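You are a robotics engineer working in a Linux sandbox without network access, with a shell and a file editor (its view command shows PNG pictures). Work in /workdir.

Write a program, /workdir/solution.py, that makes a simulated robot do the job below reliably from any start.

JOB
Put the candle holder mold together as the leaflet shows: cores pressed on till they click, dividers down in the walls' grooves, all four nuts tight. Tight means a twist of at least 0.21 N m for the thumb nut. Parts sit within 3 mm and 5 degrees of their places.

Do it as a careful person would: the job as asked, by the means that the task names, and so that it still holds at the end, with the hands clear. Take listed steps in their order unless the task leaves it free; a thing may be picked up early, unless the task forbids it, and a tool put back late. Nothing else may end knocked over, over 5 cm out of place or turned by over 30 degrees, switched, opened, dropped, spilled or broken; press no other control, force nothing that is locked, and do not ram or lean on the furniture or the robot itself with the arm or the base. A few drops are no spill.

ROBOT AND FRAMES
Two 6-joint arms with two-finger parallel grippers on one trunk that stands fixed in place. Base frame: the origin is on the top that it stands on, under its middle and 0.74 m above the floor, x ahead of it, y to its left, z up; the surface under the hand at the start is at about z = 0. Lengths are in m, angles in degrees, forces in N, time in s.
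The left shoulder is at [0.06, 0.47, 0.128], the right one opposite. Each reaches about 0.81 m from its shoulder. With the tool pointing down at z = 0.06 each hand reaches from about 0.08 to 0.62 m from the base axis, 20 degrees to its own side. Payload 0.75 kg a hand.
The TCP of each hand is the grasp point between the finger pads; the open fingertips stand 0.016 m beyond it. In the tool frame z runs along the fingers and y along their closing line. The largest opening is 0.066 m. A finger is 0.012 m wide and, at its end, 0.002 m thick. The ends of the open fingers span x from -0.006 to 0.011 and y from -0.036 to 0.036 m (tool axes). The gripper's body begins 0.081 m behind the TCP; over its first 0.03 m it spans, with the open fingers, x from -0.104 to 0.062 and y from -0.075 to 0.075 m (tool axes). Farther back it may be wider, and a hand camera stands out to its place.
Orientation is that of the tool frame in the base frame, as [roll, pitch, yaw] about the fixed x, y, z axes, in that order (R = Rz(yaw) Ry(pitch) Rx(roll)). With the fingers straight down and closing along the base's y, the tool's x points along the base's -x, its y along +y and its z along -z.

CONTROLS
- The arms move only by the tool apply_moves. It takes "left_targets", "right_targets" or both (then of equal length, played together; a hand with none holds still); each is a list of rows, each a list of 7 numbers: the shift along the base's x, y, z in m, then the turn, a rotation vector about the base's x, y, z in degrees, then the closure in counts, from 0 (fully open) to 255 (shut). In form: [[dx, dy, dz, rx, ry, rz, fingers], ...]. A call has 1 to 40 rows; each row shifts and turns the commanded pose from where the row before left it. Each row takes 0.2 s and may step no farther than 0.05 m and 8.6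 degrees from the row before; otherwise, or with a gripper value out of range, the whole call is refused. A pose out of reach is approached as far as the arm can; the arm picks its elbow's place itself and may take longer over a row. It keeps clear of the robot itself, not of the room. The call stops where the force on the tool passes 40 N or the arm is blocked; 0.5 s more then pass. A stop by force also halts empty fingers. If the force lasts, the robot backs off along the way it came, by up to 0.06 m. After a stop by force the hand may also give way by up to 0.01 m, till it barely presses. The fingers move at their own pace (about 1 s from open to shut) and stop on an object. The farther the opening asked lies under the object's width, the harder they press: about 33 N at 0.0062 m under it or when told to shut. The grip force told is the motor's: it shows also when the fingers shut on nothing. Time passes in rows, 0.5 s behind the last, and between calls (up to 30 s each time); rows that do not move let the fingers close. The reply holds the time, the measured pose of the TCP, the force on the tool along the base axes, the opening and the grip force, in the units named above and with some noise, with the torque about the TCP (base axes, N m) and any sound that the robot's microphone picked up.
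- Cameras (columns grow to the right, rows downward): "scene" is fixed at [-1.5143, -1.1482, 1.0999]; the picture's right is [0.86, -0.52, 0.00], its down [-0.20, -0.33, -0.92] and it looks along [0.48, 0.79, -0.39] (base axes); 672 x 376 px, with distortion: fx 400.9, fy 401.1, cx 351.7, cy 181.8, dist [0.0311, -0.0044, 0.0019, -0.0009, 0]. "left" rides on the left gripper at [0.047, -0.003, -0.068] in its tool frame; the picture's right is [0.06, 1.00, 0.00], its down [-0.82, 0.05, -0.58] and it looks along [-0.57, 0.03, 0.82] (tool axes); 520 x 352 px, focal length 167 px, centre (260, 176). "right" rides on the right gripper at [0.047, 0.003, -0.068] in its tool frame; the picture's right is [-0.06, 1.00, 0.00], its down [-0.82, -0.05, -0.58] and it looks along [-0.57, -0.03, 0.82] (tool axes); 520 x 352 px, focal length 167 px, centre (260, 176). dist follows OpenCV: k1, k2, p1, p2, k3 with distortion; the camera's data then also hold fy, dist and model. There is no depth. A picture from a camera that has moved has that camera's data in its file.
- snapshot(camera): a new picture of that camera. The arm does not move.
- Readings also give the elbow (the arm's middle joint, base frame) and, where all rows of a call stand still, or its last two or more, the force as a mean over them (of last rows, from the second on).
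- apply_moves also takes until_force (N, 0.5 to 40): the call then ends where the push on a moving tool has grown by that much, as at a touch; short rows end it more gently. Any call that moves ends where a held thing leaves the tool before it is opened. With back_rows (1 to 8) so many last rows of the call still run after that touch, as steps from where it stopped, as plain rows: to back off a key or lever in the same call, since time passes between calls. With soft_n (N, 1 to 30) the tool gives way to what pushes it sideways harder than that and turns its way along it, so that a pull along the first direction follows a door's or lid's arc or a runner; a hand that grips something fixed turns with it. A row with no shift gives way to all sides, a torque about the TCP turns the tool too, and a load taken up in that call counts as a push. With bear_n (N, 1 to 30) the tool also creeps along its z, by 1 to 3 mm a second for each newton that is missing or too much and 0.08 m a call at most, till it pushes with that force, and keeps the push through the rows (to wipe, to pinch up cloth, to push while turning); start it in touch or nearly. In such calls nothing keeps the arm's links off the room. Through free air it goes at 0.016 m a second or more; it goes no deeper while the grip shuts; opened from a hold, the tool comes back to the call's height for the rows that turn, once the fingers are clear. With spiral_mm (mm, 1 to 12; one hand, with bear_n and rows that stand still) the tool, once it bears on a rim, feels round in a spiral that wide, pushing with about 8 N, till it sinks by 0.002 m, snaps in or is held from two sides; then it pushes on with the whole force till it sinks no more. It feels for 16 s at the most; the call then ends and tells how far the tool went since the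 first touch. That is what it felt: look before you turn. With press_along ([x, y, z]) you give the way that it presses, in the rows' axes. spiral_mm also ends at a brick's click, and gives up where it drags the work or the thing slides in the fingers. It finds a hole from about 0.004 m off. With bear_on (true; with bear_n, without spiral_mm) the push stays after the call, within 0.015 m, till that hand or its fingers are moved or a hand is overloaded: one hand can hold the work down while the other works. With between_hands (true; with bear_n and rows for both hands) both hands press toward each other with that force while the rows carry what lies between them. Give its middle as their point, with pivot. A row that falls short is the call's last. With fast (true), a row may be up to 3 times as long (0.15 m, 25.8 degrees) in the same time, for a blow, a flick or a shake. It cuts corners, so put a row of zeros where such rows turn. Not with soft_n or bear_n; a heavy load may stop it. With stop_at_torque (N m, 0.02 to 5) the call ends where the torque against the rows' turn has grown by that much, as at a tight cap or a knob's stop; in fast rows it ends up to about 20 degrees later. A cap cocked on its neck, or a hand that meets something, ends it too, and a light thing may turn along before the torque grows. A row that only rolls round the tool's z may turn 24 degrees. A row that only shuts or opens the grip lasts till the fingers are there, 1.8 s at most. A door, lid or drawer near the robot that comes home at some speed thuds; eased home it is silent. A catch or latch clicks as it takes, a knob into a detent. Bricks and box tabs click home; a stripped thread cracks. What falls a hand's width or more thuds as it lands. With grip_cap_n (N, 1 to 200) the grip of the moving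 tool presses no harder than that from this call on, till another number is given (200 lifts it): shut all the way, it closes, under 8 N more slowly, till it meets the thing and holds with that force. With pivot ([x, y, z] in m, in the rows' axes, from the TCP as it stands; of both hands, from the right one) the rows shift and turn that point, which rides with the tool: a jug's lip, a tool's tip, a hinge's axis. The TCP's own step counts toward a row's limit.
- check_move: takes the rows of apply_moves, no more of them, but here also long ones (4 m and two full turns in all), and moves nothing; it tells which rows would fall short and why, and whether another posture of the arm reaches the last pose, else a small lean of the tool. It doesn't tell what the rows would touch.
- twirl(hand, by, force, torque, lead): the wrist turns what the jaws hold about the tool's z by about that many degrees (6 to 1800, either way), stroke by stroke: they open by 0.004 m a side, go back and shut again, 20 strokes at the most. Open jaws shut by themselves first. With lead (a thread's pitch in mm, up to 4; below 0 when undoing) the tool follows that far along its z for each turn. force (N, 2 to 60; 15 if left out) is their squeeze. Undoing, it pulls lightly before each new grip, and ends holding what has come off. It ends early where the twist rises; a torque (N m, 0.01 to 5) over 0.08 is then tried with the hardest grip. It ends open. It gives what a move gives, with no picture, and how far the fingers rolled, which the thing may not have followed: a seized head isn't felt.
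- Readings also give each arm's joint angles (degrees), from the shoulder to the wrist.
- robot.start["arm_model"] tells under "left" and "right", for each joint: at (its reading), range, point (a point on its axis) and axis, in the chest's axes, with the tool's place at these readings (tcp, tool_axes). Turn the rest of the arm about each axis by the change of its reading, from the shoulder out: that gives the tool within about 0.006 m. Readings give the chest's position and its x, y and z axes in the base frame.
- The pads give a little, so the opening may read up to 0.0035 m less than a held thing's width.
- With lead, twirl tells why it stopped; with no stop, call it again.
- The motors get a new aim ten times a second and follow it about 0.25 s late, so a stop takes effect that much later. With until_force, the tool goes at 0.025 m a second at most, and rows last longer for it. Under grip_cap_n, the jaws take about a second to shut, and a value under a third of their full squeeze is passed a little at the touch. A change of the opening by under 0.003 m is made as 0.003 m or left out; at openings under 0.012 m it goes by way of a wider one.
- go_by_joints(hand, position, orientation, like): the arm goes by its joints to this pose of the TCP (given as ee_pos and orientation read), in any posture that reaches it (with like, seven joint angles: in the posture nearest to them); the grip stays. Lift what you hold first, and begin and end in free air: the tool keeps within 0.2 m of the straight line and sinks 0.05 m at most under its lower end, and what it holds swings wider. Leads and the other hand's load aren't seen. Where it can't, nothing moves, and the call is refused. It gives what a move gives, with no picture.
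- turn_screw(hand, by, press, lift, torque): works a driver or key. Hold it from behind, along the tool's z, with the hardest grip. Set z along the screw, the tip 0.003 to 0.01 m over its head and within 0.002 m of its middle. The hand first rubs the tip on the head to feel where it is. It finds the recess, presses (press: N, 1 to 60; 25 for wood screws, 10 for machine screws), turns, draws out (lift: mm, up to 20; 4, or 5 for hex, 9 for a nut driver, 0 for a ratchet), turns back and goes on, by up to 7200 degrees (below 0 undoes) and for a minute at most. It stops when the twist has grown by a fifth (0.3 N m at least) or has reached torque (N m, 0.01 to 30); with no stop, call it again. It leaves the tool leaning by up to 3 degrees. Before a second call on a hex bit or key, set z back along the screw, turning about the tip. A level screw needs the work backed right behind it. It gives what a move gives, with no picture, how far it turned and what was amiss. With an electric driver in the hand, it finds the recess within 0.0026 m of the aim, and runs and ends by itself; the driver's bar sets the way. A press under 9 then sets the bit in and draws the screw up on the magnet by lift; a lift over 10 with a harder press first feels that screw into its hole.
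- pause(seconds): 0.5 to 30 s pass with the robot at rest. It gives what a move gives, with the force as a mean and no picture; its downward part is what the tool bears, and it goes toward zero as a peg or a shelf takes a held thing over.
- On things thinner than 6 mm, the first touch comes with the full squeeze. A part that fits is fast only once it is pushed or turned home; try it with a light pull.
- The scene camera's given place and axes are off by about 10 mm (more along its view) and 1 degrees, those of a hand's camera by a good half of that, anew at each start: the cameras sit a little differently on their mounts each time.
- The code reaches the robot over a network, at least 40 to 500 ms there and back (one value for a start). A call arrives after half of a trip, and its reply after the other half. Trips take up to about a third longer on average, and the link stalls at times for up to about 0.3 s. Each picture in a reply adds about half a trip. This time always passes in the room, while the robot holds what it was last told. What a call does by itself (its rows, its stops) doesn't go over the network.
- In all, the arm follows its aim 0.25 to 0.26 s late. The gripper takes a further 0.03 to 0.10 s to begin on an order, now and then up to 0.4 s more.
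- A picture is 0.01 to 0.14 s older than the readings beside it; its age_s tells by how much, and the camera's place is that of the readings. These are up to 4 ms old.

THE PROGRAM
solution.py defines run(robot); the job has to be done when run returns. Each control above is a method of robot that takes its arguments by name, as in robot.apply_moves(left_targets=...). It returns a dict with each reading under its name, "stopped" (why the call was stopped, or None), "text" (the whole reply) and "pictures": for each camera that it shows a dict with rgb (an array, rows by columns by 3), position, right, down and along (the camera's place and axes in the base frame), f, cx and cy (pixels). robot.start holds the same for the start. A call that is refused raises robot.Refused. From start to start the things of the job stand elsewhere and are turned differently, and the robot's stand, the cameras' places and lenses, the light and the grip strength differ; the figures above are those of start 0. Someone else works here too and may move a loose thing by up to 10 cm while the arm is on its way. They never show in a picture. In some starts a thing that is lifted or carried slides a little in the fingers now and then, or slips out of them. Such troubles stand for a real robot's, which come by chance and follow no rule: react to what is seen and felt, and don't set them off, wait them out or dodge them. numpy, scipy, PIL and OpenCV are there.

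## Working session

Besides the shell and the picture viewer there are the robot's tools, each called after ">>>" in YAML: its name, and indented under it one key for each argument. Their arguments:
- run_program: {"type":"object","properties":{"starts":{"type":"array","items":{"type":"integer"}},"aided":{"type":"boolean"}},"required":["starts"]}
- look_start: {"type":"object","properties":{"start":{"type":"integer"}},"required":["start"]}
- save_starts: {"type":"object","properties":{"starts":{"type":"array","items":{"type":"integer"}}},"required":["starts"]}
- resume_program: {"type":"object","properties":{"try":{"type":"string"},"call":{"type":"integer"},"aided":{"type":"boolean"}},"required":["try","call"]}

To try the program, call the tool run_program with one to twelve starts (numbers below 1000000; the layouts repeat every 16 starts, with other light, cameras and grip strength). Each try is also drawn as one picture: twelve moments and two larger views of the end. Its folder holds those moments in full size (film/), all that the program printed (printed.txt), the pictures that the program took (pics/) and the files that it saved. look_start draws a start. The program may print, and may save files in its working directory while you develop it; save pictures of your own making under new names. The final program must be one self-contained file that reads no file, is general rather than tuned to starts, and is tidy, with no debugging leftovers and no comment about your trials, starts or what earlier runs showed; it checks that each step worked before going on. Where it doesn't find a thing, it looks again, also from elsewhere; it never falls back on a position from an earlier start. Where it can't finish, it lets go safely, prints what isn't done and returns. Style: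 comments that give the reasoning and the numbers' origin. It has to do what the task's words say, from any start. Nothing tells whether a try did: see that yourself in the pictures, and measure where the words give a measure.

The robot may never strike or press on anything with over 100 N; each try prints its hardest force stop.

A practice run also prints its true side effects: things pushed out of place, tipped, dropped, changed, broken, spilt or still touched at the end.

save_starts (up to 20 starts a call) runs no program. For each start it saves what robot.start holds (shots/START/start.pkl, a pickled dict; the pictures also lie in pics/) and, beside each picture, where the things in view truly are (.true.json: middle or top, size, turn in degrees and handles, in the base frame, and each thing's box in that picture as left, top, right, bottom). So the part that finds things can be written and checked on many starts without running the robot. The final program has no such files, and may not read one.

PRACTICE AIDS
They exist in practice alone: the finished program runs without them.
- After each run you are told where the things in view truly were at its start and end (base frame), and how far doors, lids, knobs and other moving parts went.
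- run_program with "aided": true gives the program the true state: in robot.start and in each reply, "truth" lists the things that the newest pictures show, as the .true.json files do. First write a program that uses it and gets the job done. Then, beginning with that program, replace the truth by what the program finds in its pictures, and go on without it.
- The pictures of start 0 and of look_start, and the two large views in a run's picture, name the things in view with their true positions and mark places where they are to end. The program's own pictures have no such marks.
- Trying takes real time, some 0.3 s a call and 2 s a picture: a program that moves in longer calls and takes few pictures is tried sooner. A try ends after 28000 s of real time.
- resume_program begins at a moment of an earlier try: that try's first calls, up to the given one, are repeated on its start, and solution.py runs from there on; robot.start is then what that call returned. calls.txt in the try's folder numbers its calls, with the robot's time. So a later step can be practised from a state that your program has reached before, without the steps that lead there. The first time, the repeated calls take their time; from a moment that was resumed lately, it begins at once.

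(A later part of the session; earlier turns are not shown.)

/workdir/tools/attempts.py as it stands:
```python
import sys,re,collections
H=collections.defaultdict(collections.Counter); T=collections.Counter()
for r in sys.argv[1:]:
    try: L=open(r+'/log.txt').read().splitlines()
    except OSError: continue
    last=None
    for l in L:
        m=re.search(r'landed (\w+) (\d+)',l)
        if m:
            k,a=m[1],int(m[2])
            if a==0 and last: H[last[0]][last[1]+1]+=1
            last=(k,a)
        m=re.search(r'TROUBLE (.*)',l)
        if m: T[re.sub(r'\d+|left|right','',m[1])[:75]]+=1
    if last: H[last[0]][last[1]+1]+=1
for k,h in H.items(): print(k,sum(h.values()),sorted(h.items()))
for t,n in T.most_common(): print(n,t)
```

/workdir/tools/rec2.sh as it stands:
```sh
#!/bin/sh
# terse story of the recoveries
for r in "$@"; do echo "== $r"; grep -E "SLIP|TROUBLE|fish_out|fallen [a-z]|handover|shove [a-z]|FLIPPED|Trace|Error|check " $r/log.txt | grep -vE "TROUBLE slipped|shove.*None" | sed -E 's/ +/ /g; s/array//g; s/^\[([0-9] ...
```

```bash
cd /workdir; W=1500 sh tools/rec2.sh runs/033_start105;  W=900 sh tools/rec2.sh runs/033_start102 runs/033_start100; python3 tools/attempts.py runs/033_*; wc -l tmp/st1.txt; grep -E "UNSEEN|err.*[ [-]([6-9]|[1-9][0-9])\.|mold" tmp/st1.txt | cut -c1-170 | head -20
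```

```text
== runs/033_start105
 +w| +d|
264 SLIP divider|306 F:L 310,97,34,22,97| shove1.0|348 F:L 307,124,20,3,96| HO| +d|
418 SLIP nut|454 F:L 318,-3,48,59,1| divider fish_out 0.009|504 F:U 318,-4,41,0,-1| +d| +n|
566 SLIP nut|605 F:U 324,-18,41,2,3| +n|
632 SLIP nut|669 F:None| +n|688 T: no nut |721 F:None|721 T: no nut |754 F:None|754 T: no nut |787 F:None|787 T: no nut |820 F:None|820 T: no nut |853 F:None|853 T: no nut |886 F:None|886 T: no nut |
== runs/033_start102
 +w| +d|
205 SLIP divider|244 F:L 329,-7,39,2,-69| shove0.5|288 F:L 315,147,20,2,-81| HO| +d|
422 SLIP nut|461 F:None| +n|
486 SLIP nut|526 F:L 315,-32,41,27,167|534 F:None| divider fish_out 0.009|585 F:L 316,-14,31,3,-112|593 F:None| nut fish_out 0.004|646 F:L 194,31,14,3,135|655 F:L 354,-62,48,8,97| shove1.0|697 F:L 194,31,14,4,135|708 F:L 335,-65,42,41,13| divider fish_out 0.009|761 F:L 194,31,14,0,135|772 F:L 334,-64,43,37,15| divider fish_out 0.009|826 F:L 194,31,14,3,135|837 F:L 334,-64,43,39,14|837 T: no divider |874 F:L 194,31,15,1,135|885 F:U 334,-64,42,1,5| nut fish_out 0.004|939 F:L 194,31,14,3,135| +d| HO| +n| FLIPPED nut| HO| HO| +n| FLIPPED nut| HO| HO| +n|
1190 SLIP nut|1232 F:U 318,-51,42,2,2| +n| FLIPPED nut| HO| HO| +n|
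== runs/033_start100
 +w| +d|
196 SLIP divider|237 F:None| +d|317 T: the divider does not go into its place|359 F:L 184,77,43,26,28| HO| +d|480 T: the divider does not go into its place| +d|
545 SLIP nut|586 F:U 313,1,2,51,-5| divider fish_out 0.009|634 F:L 321,77,45,3,-11| shove0.5|677 F:L 533,36,14,8,-8| +d| +n|
725 SLIP nut|766 F:U 152,34,1,43,2|768 F:L 533,36,15,14,-8| divider fish_out 0.009|820 F:None|822 F:L 533,35,14,2,-8| +d| HO| +n| FLIPPED nut| HO| HO| +n|
968 SLIP nut|1010 F:U 239,63,41,1,4|1021 F:None| nut fish_out 0.004|1073 F:L 164,85,49,2,46| HO| +n|
core 24 [(1, 16), (2, 5), (3, 3)]
wall 16 [(1, 12), (2, 4)]
divider 45 [(1, 37), (2, 5), (5, 1), (10, 2)]
nut 41 [(1, 39), (2, 2)]
32 slipped
7 no nut is in sight that a hand could bring to its place
2 the divider does not go into its place
1 no divider is in sight that a hand could bring to its place
1 something is in the way of the fingers at the nut
1 the core is not where it was
1 the nut does not stand where it was put
1 the  arm stopped: stopped in row  ( hand): the held thing  the tool; the co
102 tmp/st1.txt
027_start68 210 15 ['divider lying False floor None tilt 1/0 err [ 7. -1. -0.]'] 33s
027_start68 282 15 ['divider lying False floor None tilt 82/90 err [ 9.  1. -1.]'] 34s
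027_start68 351 20 ['divider lying True floor None tilt 4/90 err [9. 1. 1.]', 'divider lying True floor None tilt 2/90 err [7. 1. 1.]'] 127s
027_start71 216 20 ['divider lying False floor 0.006 tilt 0/41 err [-8.  2. -5.]', 'divider lying True floor None tilt 22/108 err [3. 2. 1.]', 'divider lying False floor 
028_start80 101 20 ['core lying False floor None tilt 2/0 err [ 2. -2.  0.]', 'wall lying True floor None tilt 11/0 err [ 1. -2.  9.]'] 36s
028_start80 153 20 ['UNSEEN wall [0.304, 0.31, 0.02] tilt 0', 'wall lying True floor None tilt 41/0 err [-317.   68.  -11.]'] 24s
028_start80 234 20 ['UNSEEN wall [0.304, 0.31, 0.02] tilt 0'] 8s
028_start80 283 20 ['UNSEEN wall [0.304, 0.31, 0.02] tilt 0', 'wall lying True floor None tilt 42/0 err [-317.   63.  -11.]'] 25s
028_start80 332 20 ['UNSEEN wall [0.304, 0.31, 0.02] tilt 0', 'wall lying True floor None tilt 42/0 err [-317.   40.  -12.]'] 27s
028_start80 381 20 ['wall lying False floor None tilt 1/0 err [ 2. -3.  1.]', 'wall lying True floor None tilt 12/0 err [ 2. -5. 10.]'] 43s
028_start80 430 20 ['UNSEEN wall [0.304, 0.31, 0.02] tilt 0', 'wall lying True floor None tilt 41/0 err [-317.   79.  -11.]'] 26s
028_start80 479 20 ['UNSEEN wall [0.304, 0.31, 0.02] tilt 0'] 7s
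```

```bash
cd /workdir; pkill -f t_stock; ls; ls runs | tail -15; wc -l src/*.py; cat solution.py; cat tools/build.sh
```

```text
final.py
lib
pics
runs
shots
solution.py
src
start0
tmp
tools
032_start93
032_start94
032_start95
032_start96
032_start97
032_start98
032_start99
033_start100
033_start101
033_start102
033_start103
033_start104
033_start105
033_start106
033_start107
   151 src/a_geometry.py
   239 src/b_parts.py
   403 src/c_vision.py
   168 src/d_arm.py
   116 src/e_survey.py
   191 src/f_plan.py
   183 src/g_bench.py
   611 src/h_job.py
  2062 total
import sys, os; sys.path.insert(0,'/workdir/lib')
import core, slip, drops
def run(robot): core.dev_run(robot,slip.into_mold)
#!/bin/sh
# lib/core.py: with dev lines; final.py: without
cd /workdir && cat src/[a-z]_*.py > lib/core.py && grep -v '# DEV$' lib/core.py > final.py && cat lib/hooks.py >> lib/core.py
```

```bash
cd /workdir; cat src/a_geometry.py src/b_parts.py
```

```text
"""Assemble the candle holder mold: three cores, two walls, four dividers, four nuts.

The arms read their own pose several degrees wrong, so the program first calibrates
joint offsets and hand cameras against the plate and the parts.  Every grasp and every
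fit is then aimed by fitting the parts' edges in a fresh picture, and is checked by
sight and by feel before the next one begins.  When a part has been moved or has slipped,
the table is surveyed anew; a fallen part is freed, and stood up by passing it from hand
to hand.  Lengths are in m, angles in radians.
"""
import contextlib
import copy
import itertools
import math
import random

import cv2
import numpy as np

DEG = math.pi / 180
UP = np.array([0.0, 0.0, 1.0])
TOOL_DOWN = np.diag([-1.0, 1.0, -1.0])


class Trouble(Exception):
    """A step went wrong; the caller looks again and tries anew."""


# --------------------------------------------------------------------------- poses

def turn(vector):
    return cv2.Rodrigues(np.asarray(vector, float))[0]


def turn_vector(rotation):
    return cv2.Rodrigues(np.ascontiguousarray(rotation))[0].ravel()


def frame(rotation=np.eye(3), position=(0, 0, 0)):
    pose = np.eye(4)
    pose[:3, :3], pose[:3, 3] = rotation, position
    return pose


def upright(x, y, z=0.0, yaw=0.0):
    return frame(turn(yaw * UP), (x, y, z))


def raised(pose, height):
    return upright(0, 0, height) @ pose


def inverse(pose):
    return frame(pose[:3, :3].T, -pose[:3, :3].T @ pose[:3, 3])


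def carry(pose, points):
    return np.asarray(points) @ pose[:3, :3].T + pose[:3, 3]


def nudge(pose, step):
    """The pose shifted by step[:3] and turned by step[3:], both in its own axes."""
    return pose @ frame(turn(step[3:]), step[:3])


def step_between(start, end):
    change = inverse(start) @ end
    return np.r_[change[:3, 3], turn_vector(change[:3, :3])]


def adjoint(pose):
    """Maps a small step in the pose's own axes to the same motion in its parent's."""
    rotation, matrix = pose[:3, :3], np.zeros((6, 6))
    matrix[:3, :3] = matrix[3:, 3:] = rotation
    matrix[:3, 3:] = np.cross(pose[:3, 3], rotation.T).T
    return matrix


def spread(shift, lift, tilt, yaw):
    """Covariance of a pose from its standard deviations."""
    return np.diag(np.square([shift, shift, lift, tilt, tilt, yaw]))


def yaw_of(pose):
    return math.atan2(pose[1, 0], pose[0, 0])


def tilt_of(pose):
    return math.acos(min(1.0, abs(pose[2, 2])))


def wrap(angle):
    return (angle + math.pi) % (2 * math.pi) - math.pi


def gap(a, b):
    """Level distance between two poses."""
    return math.hypot(*(a[:2, 3] - b[:2, 3]))


def lattice(*spans):
    """Points at most 0.03 apart that fill a box."""
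    axes = [np.linspace(low, high, math.ceil((high - low) / 0.03) + 1) for low, high in spans]
    return np.stack(np.meshgrid(*axes), -1).reshape(-1, 3)


# ---------------------------------------------------------------------- kinematics

# Link lengths and joint ranges as robot.start["arm_model"] gives them.
UPPER_ARM = np.array([0.0596, 0.0, 0.3])
FOREARM, HAND = 0.3, 0.1997
JOINT_LOW = np.array([-175, -104, 2, -175, -105, -175]) * DEG
JOINT_HIGH = np.array([175, 70, 178, 175, 126, 175]) * DEG


class Chain:
    """Kinematics of one arm; the two differ only in the sense of their z joints."""

    def __init__(self, side):
        self.sense = 1 if side == "right" else -1
        self.shoulder = np.array([0.06, -0.47 * self.sense, 0.128])

    def forward(self, joints):
        """The tool's pose, and each joint's motion as a small step about the base."""
        roll, pitch = self.sense * UP, np.array([0.0, 1.0, 0.0])
        links = ((roll, 0 * UP), (pitch, UPPER_ARM), (pitch, FOREARM * UP),
                 (roll, 0 * UP), (pitch, 0 * UP), (roll, HAND * UP))
        point, rotation, points, axes = self.shoulder, np.eye(3), [], []
        for (axis, link), angle in zip(links, joints):
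            points.append(point)
            axes.append(rotation @ axis)
            rotation = rotation @ turn(axis * angle)
            point = point + rotation @ link
        return frame(rotation, point), np.c_[np.cross(points, axes), axes].T

    def wrist(self, pose):
        return pose[:3, 3] - HAND * pose[:3, 2] - self.shoulder

    def joints_for(self, pose):
        """Elbow-up joint angles for a tool pose (the stretched arm if it is too far)."""
        wrist = self.wrist(pose)
        azimuth, out = math.atan2(wrist[1], wrist[0]), math.hypot(wrist[0], wrist[1])
        upper, crook = math.hypot(*UPPER_ARM), math.atan2(UPPER_ARM[0], UPPER_ARM[2])
        cosine = (wrist @ wrist - upper ** 2 - FOREARM ** 2) / (2 * upper * FOREARM)
        bend = math.acos(max(-1.0, min(1.0, cosine)))
        lift = math.atan2(out, wrist[2]) - math.atan2(FOREARM * math.sin(bend),
                                                      upper + FOREARM * math.cos(bend))
        rest = (turn(azimuth * UP) @ turn([0, lift + bend, 0])).T @ pose[:3, :3]
        return np.array([self.sense * azimuth, lift - crook, bend + crook,
                         self.sense * math.atan2(rest[1, 2], rest[0, 2]),
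                         math.acos(max(-1.0, min(1.0, rest[2, 2]))),
                         self.sense * math.atan2(rest[2, 1], -rest[2, 0])])


# --------------------------------------------------------------------------- parts

# Sizes measured from hand camera pictures.  A part's frame lies in the middle of its
# underside with x along its length; a wall's grooves face its +y.
SIZE = {"plate": (0.290, 0.124, 0.0155), "core": (0.040, 0.040, 0.018),
        "wall": (0.280, 0.022, 0.040), "divider": (0.071, 0.006, 0.040),
        "nut": (0.028, 0.028, 0.014)}
COUNT = {"plate": 1, "core": 3, "wall": 2, "divider": 4, "nut": 4}
ROUND = ("core", "nut")
PLATE_TOP = 0.0165   # its rim, which SIZE gives, is chamfered
PIN_X, PIN_RADIUS, PIN_TOP = (-0.069, 0.0, 0.069), 0.0028, 0.0248
STUD_X, STUD_Y, STUD_RADIUS, STUD_TOP = 0.124, 0.0425, 0.004, 0.075
GROOVE_X, GROOVE_WIDTH, GROOVE_DEPTH = (-0.1035, -0.0345, 0.0345, 0.1035), 0.0075, 0.005
WALL_HOLE, NUT_HOLE = 0.0044, 0.004   # radii
CORE_CHAMFER = 0.002
RACK_FLOOR = 0.006
WALL_TOP = PLATE_TOP + SIZE["wall"][2]
# The parts' places on the plate, in the leaflet's order.  The walls' grooves face inward.
SEATS = {"core": [upright(x, 0, PLATE_TOP) for x in PIN_X],
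         "wall": [upright(0, -STUD_Y, PLATE_TOP), upright(0, STUD_Y, PLATE_TOP, math.pi)],
         "divider": [upright(x, 0, PLATE_TOP, math.pi / 2) for x in GROOVE_X],
         "nut": [upright(i * STUD_X, j * STUD_Y, WALL_TOP) for i in (-1, 1) for j in (-1, 1)]}

# Colour weights whose sum falls from a part to whatever lies around it, scaled so that
# a fall of 1 per pixel is the faintest that still counts as an edge.  A fourth number of 1
# marks a crease between two faces, of which the hand's shadow can make either the darker.
# A 2 also asks for a bluish inner side: that tells a divider's foot from the groove behind it.
CONTRAST = {"plate": np.array([-1, -1, -1, 0]) / 30, "pin": np.array([1, 1, 1, 0]) / 24,
            "finger": np.array([-1, -1, -1, 0]) / 18, "core": np.array([1, -2, 1, 0]) / 16,
            "nut": np.array([1, 0, -1, 0]) / 10, "wall": np.array([0, 0.3, 0.7, 0]) / 8,
            "divider": np.array([-1, 0, 1, 0]) / 12, "nut foot": np.array([0.3, 0, -1, 0]) / 8,
            "nut hole": np.array([1, 0.5, -1, 0]) / 12, "crease": np.array([1, 1, 1, 18]) / 18,
            "blue crease": np.array([-1, 0, 1, 9]) / 9, "foot": np.array([1, 1, 1, 36]) / 18}


def line(start, end, outward, count, contrast):
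    """Samples of a straight edge: rows of point, tangent, outward way, colour weights."""
    start, along = np.array(start, float), np.subtract(end, start)
    points = start + (np.arange(count)[:, None] + 0.5) / count * along
    rest = np.r_[along / np.linalg.norm(along), outward, CONTRAST[contrast]]
    return np.c_[points, np.tile(rest, (count, 1))]


def ring(centre, radius, count, contrast, hole=False):
    angles = np.arange(count) * 2 * math.pi / count
    radial = np.c_[np.cos(angles), np.sin(angles), np.zeros(count)]
    return np.c_[centre + radius * radial, np.cross(UP, radial), -radial if hole else radial,
                 np.tile(CONTRAST[contrast], (count, 1))]


def moved(pose, edges):
    ways = [edges[:, i:i + 3] @ pose[:3, :3].T for i in (3, 6)]
    return np.column_stack([carry(pose, edges[:, :3]), *ways, edges[:, 9:]])


def facing(edges, eye):
    """Which edges border a side face that is turned toward the eye."""
    return np.sum((eye - edges[:, :3]) * edges[:, 6:9], axis=1) > 0


def box_rim(size, z, counts, contrast):
    x, y = size[0] / 2, size[1] / 2
    return np.concatenate(
        [line((-x, s * y, z), (x, s * y, z), (0, s, 0), counts[0], contrast) for s in (-1, 1)]
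        + [line((s * x, -y, z), (s * x, y, z), (s, 0, 0), counts[1], contrast) for s in (-1, 1)])


def outline(top, foot, eye):
    """A prism's outline: the top rim on the far side, the foot rim on the near side."""
    return np.r_[top[~facing(top, eye)], foot[facing(foot, eye)]]


def plate_edges(eye):
    rims = [box_rim(SIZE["plate"], z, (48, 20), "plate") for z in (SIZE["plate"][2], 0)]
    pins = [ring((x, 0, PIN_TOP), PIN_RADIUS, 8, "pin") for x in PIN_X]
    return np.concatenate([outline(*rims, eye)] + pins)


def core_edges(eye):
    radius, height = SIZE["core"][0] / 2, SIZE["core"][2]
    top = ring((0, 0, height), radius - CORE_CHAMFER, 48, "core")
    shoulder = ring((0, 0, height - CORE_CHAMFER), radius, 48, "core")
    near = facing(shoulder, eye)
    chamfer_seen = np.sum((eye - top[:, :3]) * (top[:, 6:9] + UP), axis=1) > 0
    shoulder[near, 9:] = CONTRAST["crease"]
    foot = ring((0, 0, 0), radius, 24, "core")
    return np.r_[top[~chamfer_seen], shoulder[chamfer_seen], foot[facing(foot, eye)]]


def nut_edges(eye):
    radius, height = SIZE["nut"][0] / 2, SIZE["nut"][2]
    top, foot = ring((0, 0, height), radius, 32, "nut"), ring((0, 0, 0), radius, 16, "nut foot")
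    top[facing(top, eye), 9:] = CONTRAST["crease"]
    hole = ring((0, 0, height), NUT_HOLE, 16, "nut hole", hole=True)
    return np.r_[top, foot[facing(foot, eye)], hole]


def wall_edges(_eye):
    """The top face only: it is the brightest thing around, and shows holes and grooves."""
    side, height, half = SIZE["wall"][1] / 2, SIZE["wall"][2], GROOVE_WIDTH / 2
    rim = box_rim(SIZE["wall"], height, (56, 5), "wall")
    cut = (rim[:, 1] > side - 1e-6) & (np.abs(rim[:, :1] - GROOVE_X).min(axis=1) < half + 0.001)
    edges = [rim[~cut]]
    edges += [ring((s * STUD_X, 0, height), WALL_HOLE, 12, "wall", hole=True) for s in (-1, 1)]
    floor = side - GROOVE_DEPTH
    for x in GROOVE_X:
        edges.append(line((x - half / 2, floor, height), (x + half / 2, floor, height),
                          (0, 1, 0), 2, "wall"))
        edges += [line((x + s * half, floor + 0.001, height), (x + s * half, side - 0.0005, height),
                       (-s, 0, 0), 3, "wall") for s in (-1, 1)]
    return np.concatenate(edges)


def divider_edges(eye, foot=False):
    """The outline, by default without the lower half, which the rack or the walls hide.

    An end face is seen at a glancing angle, and looks grey rather than blue."""
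    x, y, height = SIZE["divider"][0] / 2, SIZE["divider"][1] / 2, SIZE["divider"][2]
    rim = box_rim(SIZE["divider"], height, (20, 8), "divider")
    rim[facing(rim, eye), 9:] = CONTRAST["blue crease"]
    edges = [rim]
    for sx in (-1, 1):
        end_seen = sx * eye[0] > x
        for sy in (-1, 1):
            if end_seen != (sy * eye[1] > y):
                edges.append(line((sx * x, sy * y, height), (sx * x, sy * y, 0 if foot else height / 2),
                                  *(((0, sy, 0), 4, "crease") if end_seen else ((sx, 0, 0), 6, "divider"))))
        if foot and sx * eye[0] > x + 0.004:
            edges.append(line((sx * x, 0.0006 - y, 0), (sx * x, y - 0.0006, 0), (sx, 0, 0), 6, "foot"))
    return np.concatenate(edges)


def wheel_edges(kind, eye):
    """The outline of a round part on its side: arcs of both rims, and the tangents between them."""
    radius, half = SIZE[kind][0] / 2, np.array([0, SIZE[kind][2] / 2, 0])
    toward = math.atan2(eye[2] - radius, eye[0])
    aside = math.acos(radius / max(math.hypot(eye[2] - radius, eye[0]), radius))
    edges = []
    for s in (-1, 1):
        rim = ring((0, 0, 0), radius, 32, kind)
        rim = moved(frame(turn([90 * DEG, 0, 0]), radius * UP + s * half), rim)
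        rim = rim[facing(rim, eye) != (s * eye[1] > half[1])]
        rim[:, 7] = s
        outward = np.array([math.cos(toward + s * aside), 0, math.sin(toward + s * aside)])
        point = radius * (UP + outward)
        edges += [rim, line(point - half, point + half, outward, 6, kind)]
    return np.concatenate(edges)


EDGES = {"plate": plate_edges, "core": core_edges, "nut": nut_edges, "wall": wall_edges,
         "divider": divider_edges}


class Part:
    """A part on the table.  The plate has the fitted parts as riders, each with its seat.

    After a fall it may be `lying` on its side; its frame then has y toward its former top.
    A round one may also be `flipped`, that is upside down."""

    def __init__(self, kind, pose, lying=False):
        self.kind, self.pose, self.lying, self.flipped = kind, pose, lying, False
        self.size = np.array(SIZE[kind])[[0, 2, 1] if lying else [0, 1, 2]]
        self.round = kind in ROUND and not lying   # as seen from above
        self.floor = pose[2, 3]   # the height of what it stands on; None if it lies as it fell
        self.seat, self.riders, self.tight = np.eye(4), [], False

    @property
    def upturned(self):
        return self.lying or self.flipped

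    def put(self, pose):
        self.pose = pose
        for rider in self.riders:
            rider.pose = pose @ rider.seat

    def spins(self):
        """The turns about the vertical after which it is the same as before."""
        count = 18 if self.round else 2 if self.kind == "divider" and not self.lying else 1
        return np.arange(count) * 2 * math.pi / count

    def level_pose(self):
        return upright(*self.pose[:2, 3], self.floor, yaw_of(self.pose))

    def edges(self, eye):
        if self.lying and self.kind in ROUND:
            return wheel_edges(self.kind, eye)
        if self.lying and self.kind == "wall":
            return box_rim(self.size, self.size[2], (56, 9), "wall")
        if self.lying:
            return outline(*(box_rim(self.size, z, (20, 12), "divider") for z in (self.size[2], 0)), eye)
        if self.kind == "divider" and self.pose[2, 3] > 2 * PLATE_TOP:
            return divider_edges(eye, foot=True)
        return EDGES[self.kind](eye)

    def middle(self):
        return carry(self.pose, self.size * UP / 2)

    def points(self):
        x, y, z = self.size
        return lattice((-x / 2, x / 2), (-y / 2, y / 2), (0, z))

    def solids(self):
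        """What the part fills: the pose of the middle, the half sizes, and whether it is round."""
        solids = [(self.pose @ upright(0, 0, self.size[2] / 2), self.size / 2, self.round)]
        if self.kind == "plate":
            half = np.array([STUD_RADIUS, STUD_RADIUS, STUD_TOP / 2])
            solids += [(self.pose @ upright(i * STUD_X, j * STUD_Y, STUD_TOP / 2), half, True)
                       for i in (-1, 1) for j in (-1, 1)]
        return solids


def solids_of(parts, *but):
    return [solid for part in parts if part not in but for solid in part.solids()]


# The fingers in the tool frame, measured from the hand cameras' own pictures.
FULL_OPENING, TIP_Z, TIP_X = 0.066, 0.016, (-0.00114, 0.00843)


def finger_edges(opening):
    edges = []
    for s in (-1, 1):
        inner, outer = np.array([TIP_X[0], s * opening / 2, TIP_Z]), np.array(
            [TIP_X[1], s * (opening / 2 + 0.00235), TIP_Z])
        up_inner, up_outer = np.array([-0.366, s * 0.103, -1]), np.array([0.204, s * 0.429, -1])
        edges += [line(inner + 0.003 * up_inner, inner + 0.05 * up_inner, (0, -s, 0), 24, "finger"),
                  line(outer + 0.003 * up_outer, outer + 0.028 * up_outer, (0, s, 0), 14, "finger"),
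                  line(inner + [0.002, 0, 0], inner + [0.007, 0, 0], (0, -s, 0), 5, "finger")]
    return np.concatenate(edges)


def finger_outline(opening, s):
    """A polygon that covers one finger as the hand's camera sees it."""
    corners = np.array([(-0.0232, 0.006, -0.044), (-0.0012, 0, 0.016), (0.0084, 0, 0.016),
                        (0.0084, 0.0024, 0.016), (0.0175, 0.0196, -0.024), (0.0175, 0.2, -0.024),
                        (-0.02, 0.2, -0.07), (-0.03, 0.008, -0.07)])
    return (corners + [0, opening / 2, 0]) * [1, s, 1]
```

```bash
cd /workdir; cat src/c_vision.py
```

```text
# -------------------------------------------------------------------------- vision

TABLE_COLOUR = np.array([170.0, 150.0, 116.0])   # pictures are balanced to this paper colour
CLIPPED = 248                                     # a channel above this is overexposed
EDGE_NOISE = 0.4                                  # px
EDGE_SWELL = 0.25                                 # px
EDGE_BIAS = 0.18                                  # px; blur spreads light toward the dark side


class View:
    """One hand camera picture with the pose that the robot reported for it."""

    def __init__(self, arm, picture, opening):
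        self.arm, self.opening, self.raw = arm, opening, picture["rgb"]
        self.burnt = self.raw.min(axis=2) > CLIPPED
        self.focal = picture["f"]
        self.centre = np.array([picture["cx"], picture["cy"]]) - 0.5   # pixels count from their middle
        axes = np.array([picture["right"], picture["down"], picture["along"]]).T
        self.reported = frame(turn(turn_vector(axes)), picture["position"])
        self.update()

    def update(self):
        """Work out the true poses and the fingers' mask from the arm's present calibration."""
        arm = self.arm
        self.joints = arm.joints_for(arm.reading_behind(self.reported))
        self.tool = arm.forward(self.joints + arm.offsets)[0]
        self.camera = self.tool @ arm.mount
        mask = np.zeros(self.raw.shape[:2], np.uint8)
        for s in (-1, 1):
            corners = self.project(carry(inverse(arm.mount), finger_outline(self.opening, s)))
            cv2.fillPoly(mask, [np.round(corners).astype(np.int32)], 1)
        self.fingers = cv2.dilate(mask, np.ones((2 * arm.mask_margin + 1,) * 2, np.uint8))

    def colours(self, pixels):
        """Balanced colours at an array of fractional pixel positions."""
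        pixels = np.float32(pixels).reshape(len(pixels), -1, 2)
        values = cv2.remap(np.float32(self.raw), pixels, None, cv2.INTER_LINEAR,
                           borderMode=cv2.BORDER_REPLICATE)
        return values * self.arm.balance

    def project(self, points):
        return points[:, :2] / np.maximum(points[:, 2:], 1e-3) * self.focal + self.centre

    def shows(self, pixels, behind_fingers=False):
        height, width = self.fingers.shape
        column, row = np.moveaxis(np.round(np.clip(pixels, -1, 1e4)).astype(int), -1, 0)
        inside = (column >= 1) & (column < width - 1) & (row >= 1) & (row < height - 1)
        if behind_fingers:
            return inside
        return inside & (self.fingers[row * inside, column * inside] == 0)

    def burnt_at(self, pixels):
        column, row = np.clip(np.round(pixels), 0, np.array(self.burnt.shape[::-1]) - 1).astype(int).T
        return self.burnt[row, column]

    def hidden(self, points, solids):
        """Which points (camera axes) lie behind one of the solids, grown by 1 mm."""
        hidden = np.zeros(len(points), bool)
        for pose, half, _ in solids:
            local = inverse(pose) @ self.camera
            rays = points @ local[:3, :3].T + 1e-12
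            ends = (np.array([-1, 1])[:, None, None] * (half + 0.001) - local[:3, 3]) / rays
            enter, leave = ends.min(axis=0).max(axis=1), ends.max(axis=0).min(axis=1)
            hidden |= (enter < leave) & (enter < 0.985) & (leave > 0)
        return hidden


class Sighting:
    """Where a model's edges truly run in a view, sought across each edge within `reach` px."""

    def __init__(self, view, edges, local, reach, solids=(), on_fingers=False):
        self.view = view
        points = carry(local, edges[:, :3])
        pixels = view.project(points)
        tangent, outward = (view.project(points + 1e-4 * edges[:, i:i + 3] @ local[:3, :3].T) - pixels
                            for i in (3, 6))
        normals = tangent[:, ::-1] * [1, -1] / (np.linalg.norm(tangent, axis=1)[:, None] + 1e-12)
        normals *= np.sign(np.sum(normals * outward, axis=1))[:, None]
        seen = (points[:, 2] > 0.02) & view.shows(pixels, on_fingers) & ~view.hidden(points, solids)
        edges, pixels, normals = edges[seen], pixels[seen], normals[seen]
        found, offsets = self.search(edges[:, 9:], pixels, normals, reach, on_fingers)
        # Between two burnt-out faces an edge cannot show, so it is not missed there.
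        sides = [view.burnt_at(pixels + 2 * s * normals) for s in (-1, 1)]
        self.expected = int(np.sum(found | ~(sides[0] & sides[1])))
        self.points, self.normals = edges[found, :3], normals[found]
        self.pixels = (pixels + offsets[:, None] * normals)[found]

    def search(self, contrast, pixels, normals, reach, on_fingers):
        if not len(pixels):
            return np.zeros(0, bool), np.zeros(0)
        steps = np.arange(-reach - 1.5, reach + 1.6, 0.5)
        path = pixels[:, None] + steps[:, None] * normals[:, None]
        colours = self.view.colours(path)
        profile = np.sum(colours * contrast[:, None, :3], axis=2)
        clear = self.view.shows(path, on_fingers)
        fall = (profile[:, :-4] - profile[:, 4:]) / 2 * (clear[:, :-4] & clear[:, 4:])
        fall = np.where(contrast[:, 3:] > 0, np.abs(fall), fall)
        steps, rows = steps[2:-2], np.arange(len(pixels))
        # The strongest peak wins, with a mild preference for one near the expected place.
        peaks = (fall[:, 1:-1] >= fall[:, :-2]) & (fall[:, 1:-1] > fall[:, 2:])
        peaks &= (contrast[:, 3:] < 2) | (colours[:, 1:-5, 2] > colours[:, 1:-5, 0] + 10)
        best = 1 + np.argmax(peaks * fall[:, 1:-1] / (1 + (steps[1:-1] / reach) ** 2), axis=1)
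        before, top, after = (fall[rows, best + i] for i in (-1, 0, 1))
        found = peaks[rows, best - 1] & (top > 1) & (before > 0) & (after > 0)
        offsets = steps[best] + 0.25 * (before - after) / np.minimum(before - 2 * top + after, -1e-6)
        inner, outer = (colours[rows, best + i].mean(axis=1) + 1 for i in (0, 4))
        return found, offsets - EDGE_BIAS * np.tanh(2 * np.log(inner / outer))

    def misses(self, local):
        """Distances (px) from the model's edges to those found, and their slopes for a step of it."""
        points, normals = carry(local, self.points), self.normals
        depth = np.maximum(points[:, 2:], 1e-3)
        misses = np.sum((self.view.project(points) - self.pixels) * normals, axis=1)
        slope = np.c_[normals, -np.sum(normals * points[:, :2], axis=1)[:, None] / depth]
        slope = slope * self.view.focal / depth @ local[:3, :3]
        return misses, np.c_[slope, np.cross(self.points, slope)]


def edge_weights(misses, scale):
    return 1 / (scale * (1 + (misses / (2 * scale)) ** 2)) ** 2


def sight(view, part, pose, reach, around=(), member=None):
    """The edges of a part at this pose, or of one of its riders, in the part's own frame."""
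    local = inverse(view.camera) @ pose
    seat = member.seat if member in part.riders else np.eye(4)
    edges = moved(seat, (member or part).edges(inverse(local @ seat)[:3, 3]))
    return Sighting(view, edges, local, reach, solids_of(around, member or part))


class Fit:
    """The pose of a part that best explains its edges in some views, given a first guess.

    The parts `around` may hide it; `members` are those of it and its riders that count."""

    def __init__(self, part, views, guess, covariance, reaches, around=(), members=None):
        prior, pose = np.linalg.inv(covariance), guess
        for reach in reaches:
            sightings = [sight(view, part, pose, reach, around, member)
                         for view in views for member in members or [part]]
            swells = np.zeros(len(sightings))
            for round_ in range(1, 6):
                scale = max(EDGE_NOISE, reach / round_ ** 2)
                information, pull, self.matched = prior.copy(), prior @ step_between(guess, pose), 0
                for i, sighting in enumerate(sightings):
                    misses, slopes = sighting.misses(inverse(sighting.view.camera) @ pose)
                    weights = edge_weights(misses - swells[i], scale)
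                    # Blur swells or shrinks a whole outline a little, which must not pass for nearness.
                    blend = weights / (weights.sum() + EDGE_SWELL ** -2)
                    swells[i] = blend @ misses
                    information += (slopes.T * weights) @ (slopes - blend @ slopes)
                    pull += (slopes.T * weights) @ (misses - swells[i])
                    self.matched += int(np.sum(np.abs(misses - swells[i]) < 0.9))
                pose = nudge(pose, -np.linalg.solve(information, pull))
        self.pose = pose
        self.covariance = np.linalg.inv(information)  # DEV
        self.expected = sum(sighting.expected for sighting in sightings)
        self.share = self.matched / max(self.expected, 1)

    def good(self, least=14, share=0.6):
        return self.matched >= least and self.share >= share


def camera_doubt(view, pose, shift, angle):
    """What doubt about the camera's pose means for the pose of a thing that it sees."""
    lever = adjoint(inverse(pose) @ view.camera)
    return lever @ spread(shift, shift, angle, angle) @ lever.T


def colour_mask(view, kind):
    """Pixels with a kind's colour; the limits lie between the parts' and the paint spots'."""
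    colours = cv2.blur(view.raw, (2, 2)) * view.arm.balance + 1
    clipped = view.raw > CLIPPED   # such a channel is taken to be as bright as the brightest
    red, green, blue = np.moveaxis(np.where(clipped, colours.max(axis=2, keepdims=True), colours), -1, 0)
    grey = (blue > 0.86 * red) & (blue < 1.35 * red) & (np.abs(red + blue - 2 * green) < 0.2 * green)
    glare = 2.0 if view.arm.dazzled else 1.25   # by how much the lit tops may overexpose
    if kind in ROUND:
        red = np.where(clipped[..., 0], glare * red, red)
    if kind == "core":
        return (red > 1.55 * green) & (blue > 1.05 * green) & (red > 60)
    if kind == "nut":
        return (red > 1.3 * green) & (blue < 0.63 * green) & (red > 80)
    if kind == "divider":
        return (red < 0.8 * green) & (np.where(clipped[..., 2], glare, 1) * blue > 1.25 * green) & (blue > 60)
    if kind == "wall":
        return view.burnt | grey & (green > 185)
    if kind == "plate":
        return (blue > 0.86 * red) & (red < 1.3 * green) & (blue < 1.4 * green) & (green < 105)
    return grey


def colour_evidence(views, kind, known=()):
    """For each view an image: 1 where a kind's colour shows on none of the known parts, -1 where
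    another colour does, and 0 where the fingers, those parts or glare may hide it."""
    images = {}
    for view in views:
        image = images[view] = np.float32(np.where(colour_mask(view, kind), 1, -1))
        for part in known:
            points = carry(inverse(view.camera) @ part.pose, part.points())
            if part.kind != "plate" and points[:, 2].max() > 0.02:
                hull = cv2.convexHull(np.int32(view.project(points[points[:, 2] > 0.02])))
                cover = cv2.fillConvexPoly(np.zeros_like(view.fingers), hull, 1)
                cover = cv2.dilate(cover, np.ones((5, 5), np.uint8)) > 0
                image[cover] = np.maximum(image[cover], 0) * (part.kind != kind)
        image[(view.fingers > 0) | view.burnt & view.arm.dazzled] = 0
    return images


# The map of the table: all that either arm can reach, in 2 mm cells (rows along x).
CELL, MAP_CORNER, MAP_SHAPE = 0.002, np.array([-0.06, -0.66]), (400, 660)
CELLS = np.moveaxis(np.indices(MAP_SHAPE), 0, -1).reshape(-1, 2) * CELL + MAP_CORNER


def from_above(images, height, doubt=1.0):
    """The images' evidence (-1..1, 0 where unseen) for each cell of the map at this height.

    Only what truly lies at that height falls on the same cell in every view, so a view
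    that speaks against a cell counts `doubt` times as much as one that speaks for it."""
    points = np.c_[CELLS, np.full(len(CELLS), height)]
    votes, weights = np.zeros(len(CELLS)), np.zeros(len(CELLS))
    for view, image in images.items():
        local = carry(inverse(view.camera), points)
        pixels, distance = view.project(local), np.linalg.norm(local, axis=1)
        steep = (view.camera[2, 3] - height) / distance
        seen = (local[:, 2] > 0.02) & (steep > 0.35) & view.shows(pixels)
        column, row = np.round(pixels[seen]).astype(int).T
        vote = steep[seen] / distance[seen] * image[row, column]
        votes[seen] += np.minimum(vote, doubt * vote)
        weights[seen] += np.abs(vote)
    return np.float32(np.clip(votes / (weights + 1e-9), -1, 1).reshape(MAP_SHAPE))


def stencil(size, yaw, round_):
    """Weights that score 1 where evidence fills a part's top and is absent just around it."""
    band = 0.008
    radius = int(math.hypot(size[0] / 2 + band, size[1] / 2 + band) / CELL) + 1
    x, y = np.mgrid[-radius:radius + 1, -radius:radius + 1] * CELL
    along, across = x * math.cos(yaw) + y * math.sin(yaw), y * math.cos(yaw) - x * math.sin(yaw)
    outside = (np.hypot(x, y) - size[0] / 2 if round_ else
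               np.maximum(np.abs(along) - size[0] / 2, np.abs(across) - size[1] / 2))
    inner, around = outside <= 0, (outside > 0.001) & (outside <= band)
    return np.float32(inner / inner.sum() - around / around.sum()) / 2


def best_matches(evidence, size, round_, count, least=0.3):
    """The places where a top face of this size fits the evidence best: (score, pose on the table)."""
    yaws = [0.0] if round_ else np.arange(0, 180, 3) * DEG
    score, best_yaw = np.full(MAP_SHAPE, -1, np.float32), np.zeros(MAP_SHAPE)
    for yaw in yaws:
        layer = cv2.filter2D(evidence, -1, stencil(size, yaw, round_), borderType=cv2.BORDER_CONSTANT)
        best_yaw[layer > score] = yaw
        score = np.maximum(score, layer)
    matches = []
    while len(matches) < count and score.max() > least:
        cell = np.unravel_index(np.argmax(score), MAP_SHAPE)
        matches.append((score[cell], upright(*np.array(cell) * CELL + MAP_CORNER, 0, best_yaw[cell])))
        blot = (cell[::-1], (max(size[1], 0.03) * 1.6 / CELL, size[0] * 1.6 / CELL), -best_yaw[cell] / DEG)
        cv2.ellipse(score, tuple(np.float64(item).tolist() for item in blot), -1, -1)
    return matches


def darkness(part, views, places):
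    """How much darker a part's top is at these places than 0.01 m to either side along it (0..1)."""
    shares, weights = [0.0], [1e-9]
    for view in views:
        for x, y in places:
            spots = [(x + dx, y, part.size[2]) for dx in (0, -0.01, 0.01)]
            local = carry(inverse(view.camera) @ part.pose, spots)
            pixels = view.project(local)
            if view.shows(pixels).all() and local[0, 2] > 0.02:
                light = view.colours(pixels).mean(axis=(1, 2)) + 1
                shares.append(1 - light[0] / light[1:].mean())
                weights.append(np.linalg.norm(local[0]) ** -2)
    return np.average(shares, weights=weights)


def face_grooves(wall, views):
    """Turn a standing wall's frame so that +y is the side whose top edge has the dark notches."""
    inset = SIZE["wall"][1] / 2 - GROOVE_DEPTH / 2
    front, back = (darkness(wall, views, [(x, s * inset) for x in GROOVE_X]) for s in (1, -1))
    if front < back:
        wall.pose = wall.pose @ upright(0, 0, 0, math.pi)


def face_top(part, views, before):
    """Turn a lying part's frame so that +y is where its top went when it toppled from `before`."""
    way = part.middle() - before.middle()
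    if before.lying:
        way = before.pose[:3, 1]
    elif part.kind == "wall":
        grooves_up = darkness(part, views, [(x, 0) for x in GROOVE_X]) > 0.08
        way = before.pose[:3, 1] * (-1 if grooves_up else 1)
    if part.pose[:2, 1] @ way[:2] < 0:
        part.pose = part.pose @ upright(0, 0, 0, math.pi)


def detect(kind, views, around=(), floor=0.0):
    """All parts of a kind that stand upright on `floor` in these views, the surest first."""
    evidence = from_above(colour_evidence(views, kind), floor + SIZE[kind][2], 3)
    found = []
    for _, place in best_matches(evidence, SIZE[kind], kind in ROUND, COUNT[kind] + 3):
        part = Part(kind, raised(place, floor))
        covariance = spread(0.01, 0.002, 0.2 * DEG, 3 * DEG)
        fit = Fit(part, views, part.pose, covariance, (5, 3, 2), around)
        if fit.good(share=0.55) and all(gap(fit.pose, other.pose) > 0.015 for _, other in found):
            part.pose = fit.pose
            if kind == "wall":
                face_grooves(part, views)
            found.append((fit.share, part))
    return [part for _, part in sorted(found, key=lambda item: -item[0])]


def fallen_guesses(before, views, around):
    """Where a lost part might be by its colour: at any height, upright or lying, level or leaning."""
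    images = colour_evidence(views, before.kind, around)
    layers = {top: from_above(images, top, 2) for top in np.arange(0.008, 0.095, 0.012)}
    for lying in (False, True):
        part = Part(before.kind, np.eye(4), lying)
        # It is likelier to lie near where it was lost than to be a far patch of its colour.
        tops = sorted(((gap(pose, before.pose) - score, raised(pose, top)) for top, evidence in layers.items()
                       if top > part.size[2] - 0.007
                       for score, pose in best_matches(evidence, part.size, part.round, 4, 0.1)),
                      key=lambda guess: guess[0])
        tilts = [(0, 0), (-30, 0), (30, 0)] + [(0, -25), (0, 25)] * (part.round or part.kind == "divider")
        for (_, top), tilt in itertools.product(tops[:5], np.radians(tilts)):
            yield Part(part.kind, top @ frame(turn([*tilt, 0])) @ upright(0, 0, -part.size[2]), lying)
    yield Part(before.kind, before.pose, before.lying)


def detect_fallen(before, views, around):
    """Find a lost part however it fell: on other things, tilted or on its side.  None if unseen."""
    kind, best, most = before.kind, None, 0
    for part in fallen_guesses(before, views, around):
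        fit = Fit(part, views, part.pose, spread(0.01, 0.01, 10 * DEG, 5 * DEG), (8, 5, 3, 2), around)
        log('   fallen?', kind, part.lying, part.middle() * 1e3, round(tilt_of(part.pose) / DEG), '->', fit.pose[:3, 3] * 1e3, round(tilt_of(fit.pose) / DEG), fit.matched, round(fit.share, 2)) if VERBOSE else 0  # DEV
        part.pose, part.floor = fit.pose, None
        if (fit.good(40) and fit.matched * fit.share ** 2 > most
                and all(np.linalg.norm(part.middle() - other.middle()) > 0.012
                        for other in around if other.kind == kind)):
            best, most = part, fit.matched * fit.share ** 2
    if best and best.lying:
        face_top(best, views, before)
    elif best and kind == "wall":
        face_grooves(best, views)
    return best


VERBOSE = False  # DEV
# --------------------------------------------------------------------- calibration

# Expected sizes of the joints' offsets, and of a camera's shift and turn on its mount.
OFFSET_SPREAD = np.array([1.0, 0.4, 0.4, 2.5, 2.5, 2.5]) * DEG
MOUNT_SPREAD = np.r_[[0.006] * 3, [0.7 * DEG] * 3]


def adjust(arms, sightings, parts, reach):
    """Least squares over both arms' joint offsets and camera mounts and the parts' places.

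    `sightings` pairs each Sighting with its part, or with None for the hand's own fingers."""
    level = [0, 1, 5]   # a standing part can only shift in x and y and turn about z
    first = {thing: 12 * i for i, thing in enumerate(arms)}
    first.update({part: 12 * len(arms) + 3 * i for i, part in enumerate(parts)})
    spreads = np.r_[np.tile(np.r_[OFFSET_SPREAD, MOUNT_SPREAD], len(arms)),
                    np.tile([0.02, 0.02, 0.2], len(parts))]
    for round_ in range(1, 6):
        state = np.concatenate([np.r_[arm.offsets, step_between(arm.nominal_mount, arm.mount)]
                                for arm in arms] + [np.zeros(3 * len(parts))])
        information, pull = np.diag(spreads ** -2.0), state / spreads ** 2
        for sighting, part in sightings:
            view, arm = sighting.view, sighting.view.arm
            tool, motions = arm.forward(view.joints + arm.offsets)
            local = inverse(tool @ arm.mount) @ part.pose if part else inverse(arm.mount)
            misses, slopes = sighting.misses(local)
            columns = np.zeros((len(misses), len(spreads)))
            columns[:, first[arm] + 6:first[arm] + 12] = -slopes @ adjoint(inverse(local))
            if part:
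                columns[:, first[arm]:first[arm] + 6] = -slopes @ adjoint(inverse(part.pose)) @ motions
                columns[:, first[part]:first[part] + 3] = slopes[:, level]
            weighted = columns.T * edge_weights(misses, max(EDGE_NOISE, reach / round_ ** 2))
            information += weighted @ columns
            pull += weighted @ misses
        change = -np.linalg.solve(information, pull)
        for arm in arms:
            arm.offsets = arm.offsets + change[first[arm]:first[arm] + 6]
            arm.mount = nudge(arm.mount, change[first[arm] + 6:first[arm] + 12])
        for part in parts:
            part.pose = part.pose @ upright(*np.insert(change[first[part]:first[part] + 3], 2, 0))


def finger_sightings(views, reach):
    return [(Sighting(view, finger_edges(view.opening), inverse(view.arm.mount), reach, on_fingers=True),
             None) for view in views]


def refine_calibration(arms, views, parts, reaches):
    for reach in reaches:
        sightings = finger_sightings(views, reach) + [
            (sight(view, part, part.pose, reach, parts), part) for view in views for part in parts]
        adjust(arms, sightings, parts, reach)
        for view in views:
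            view.update()
```

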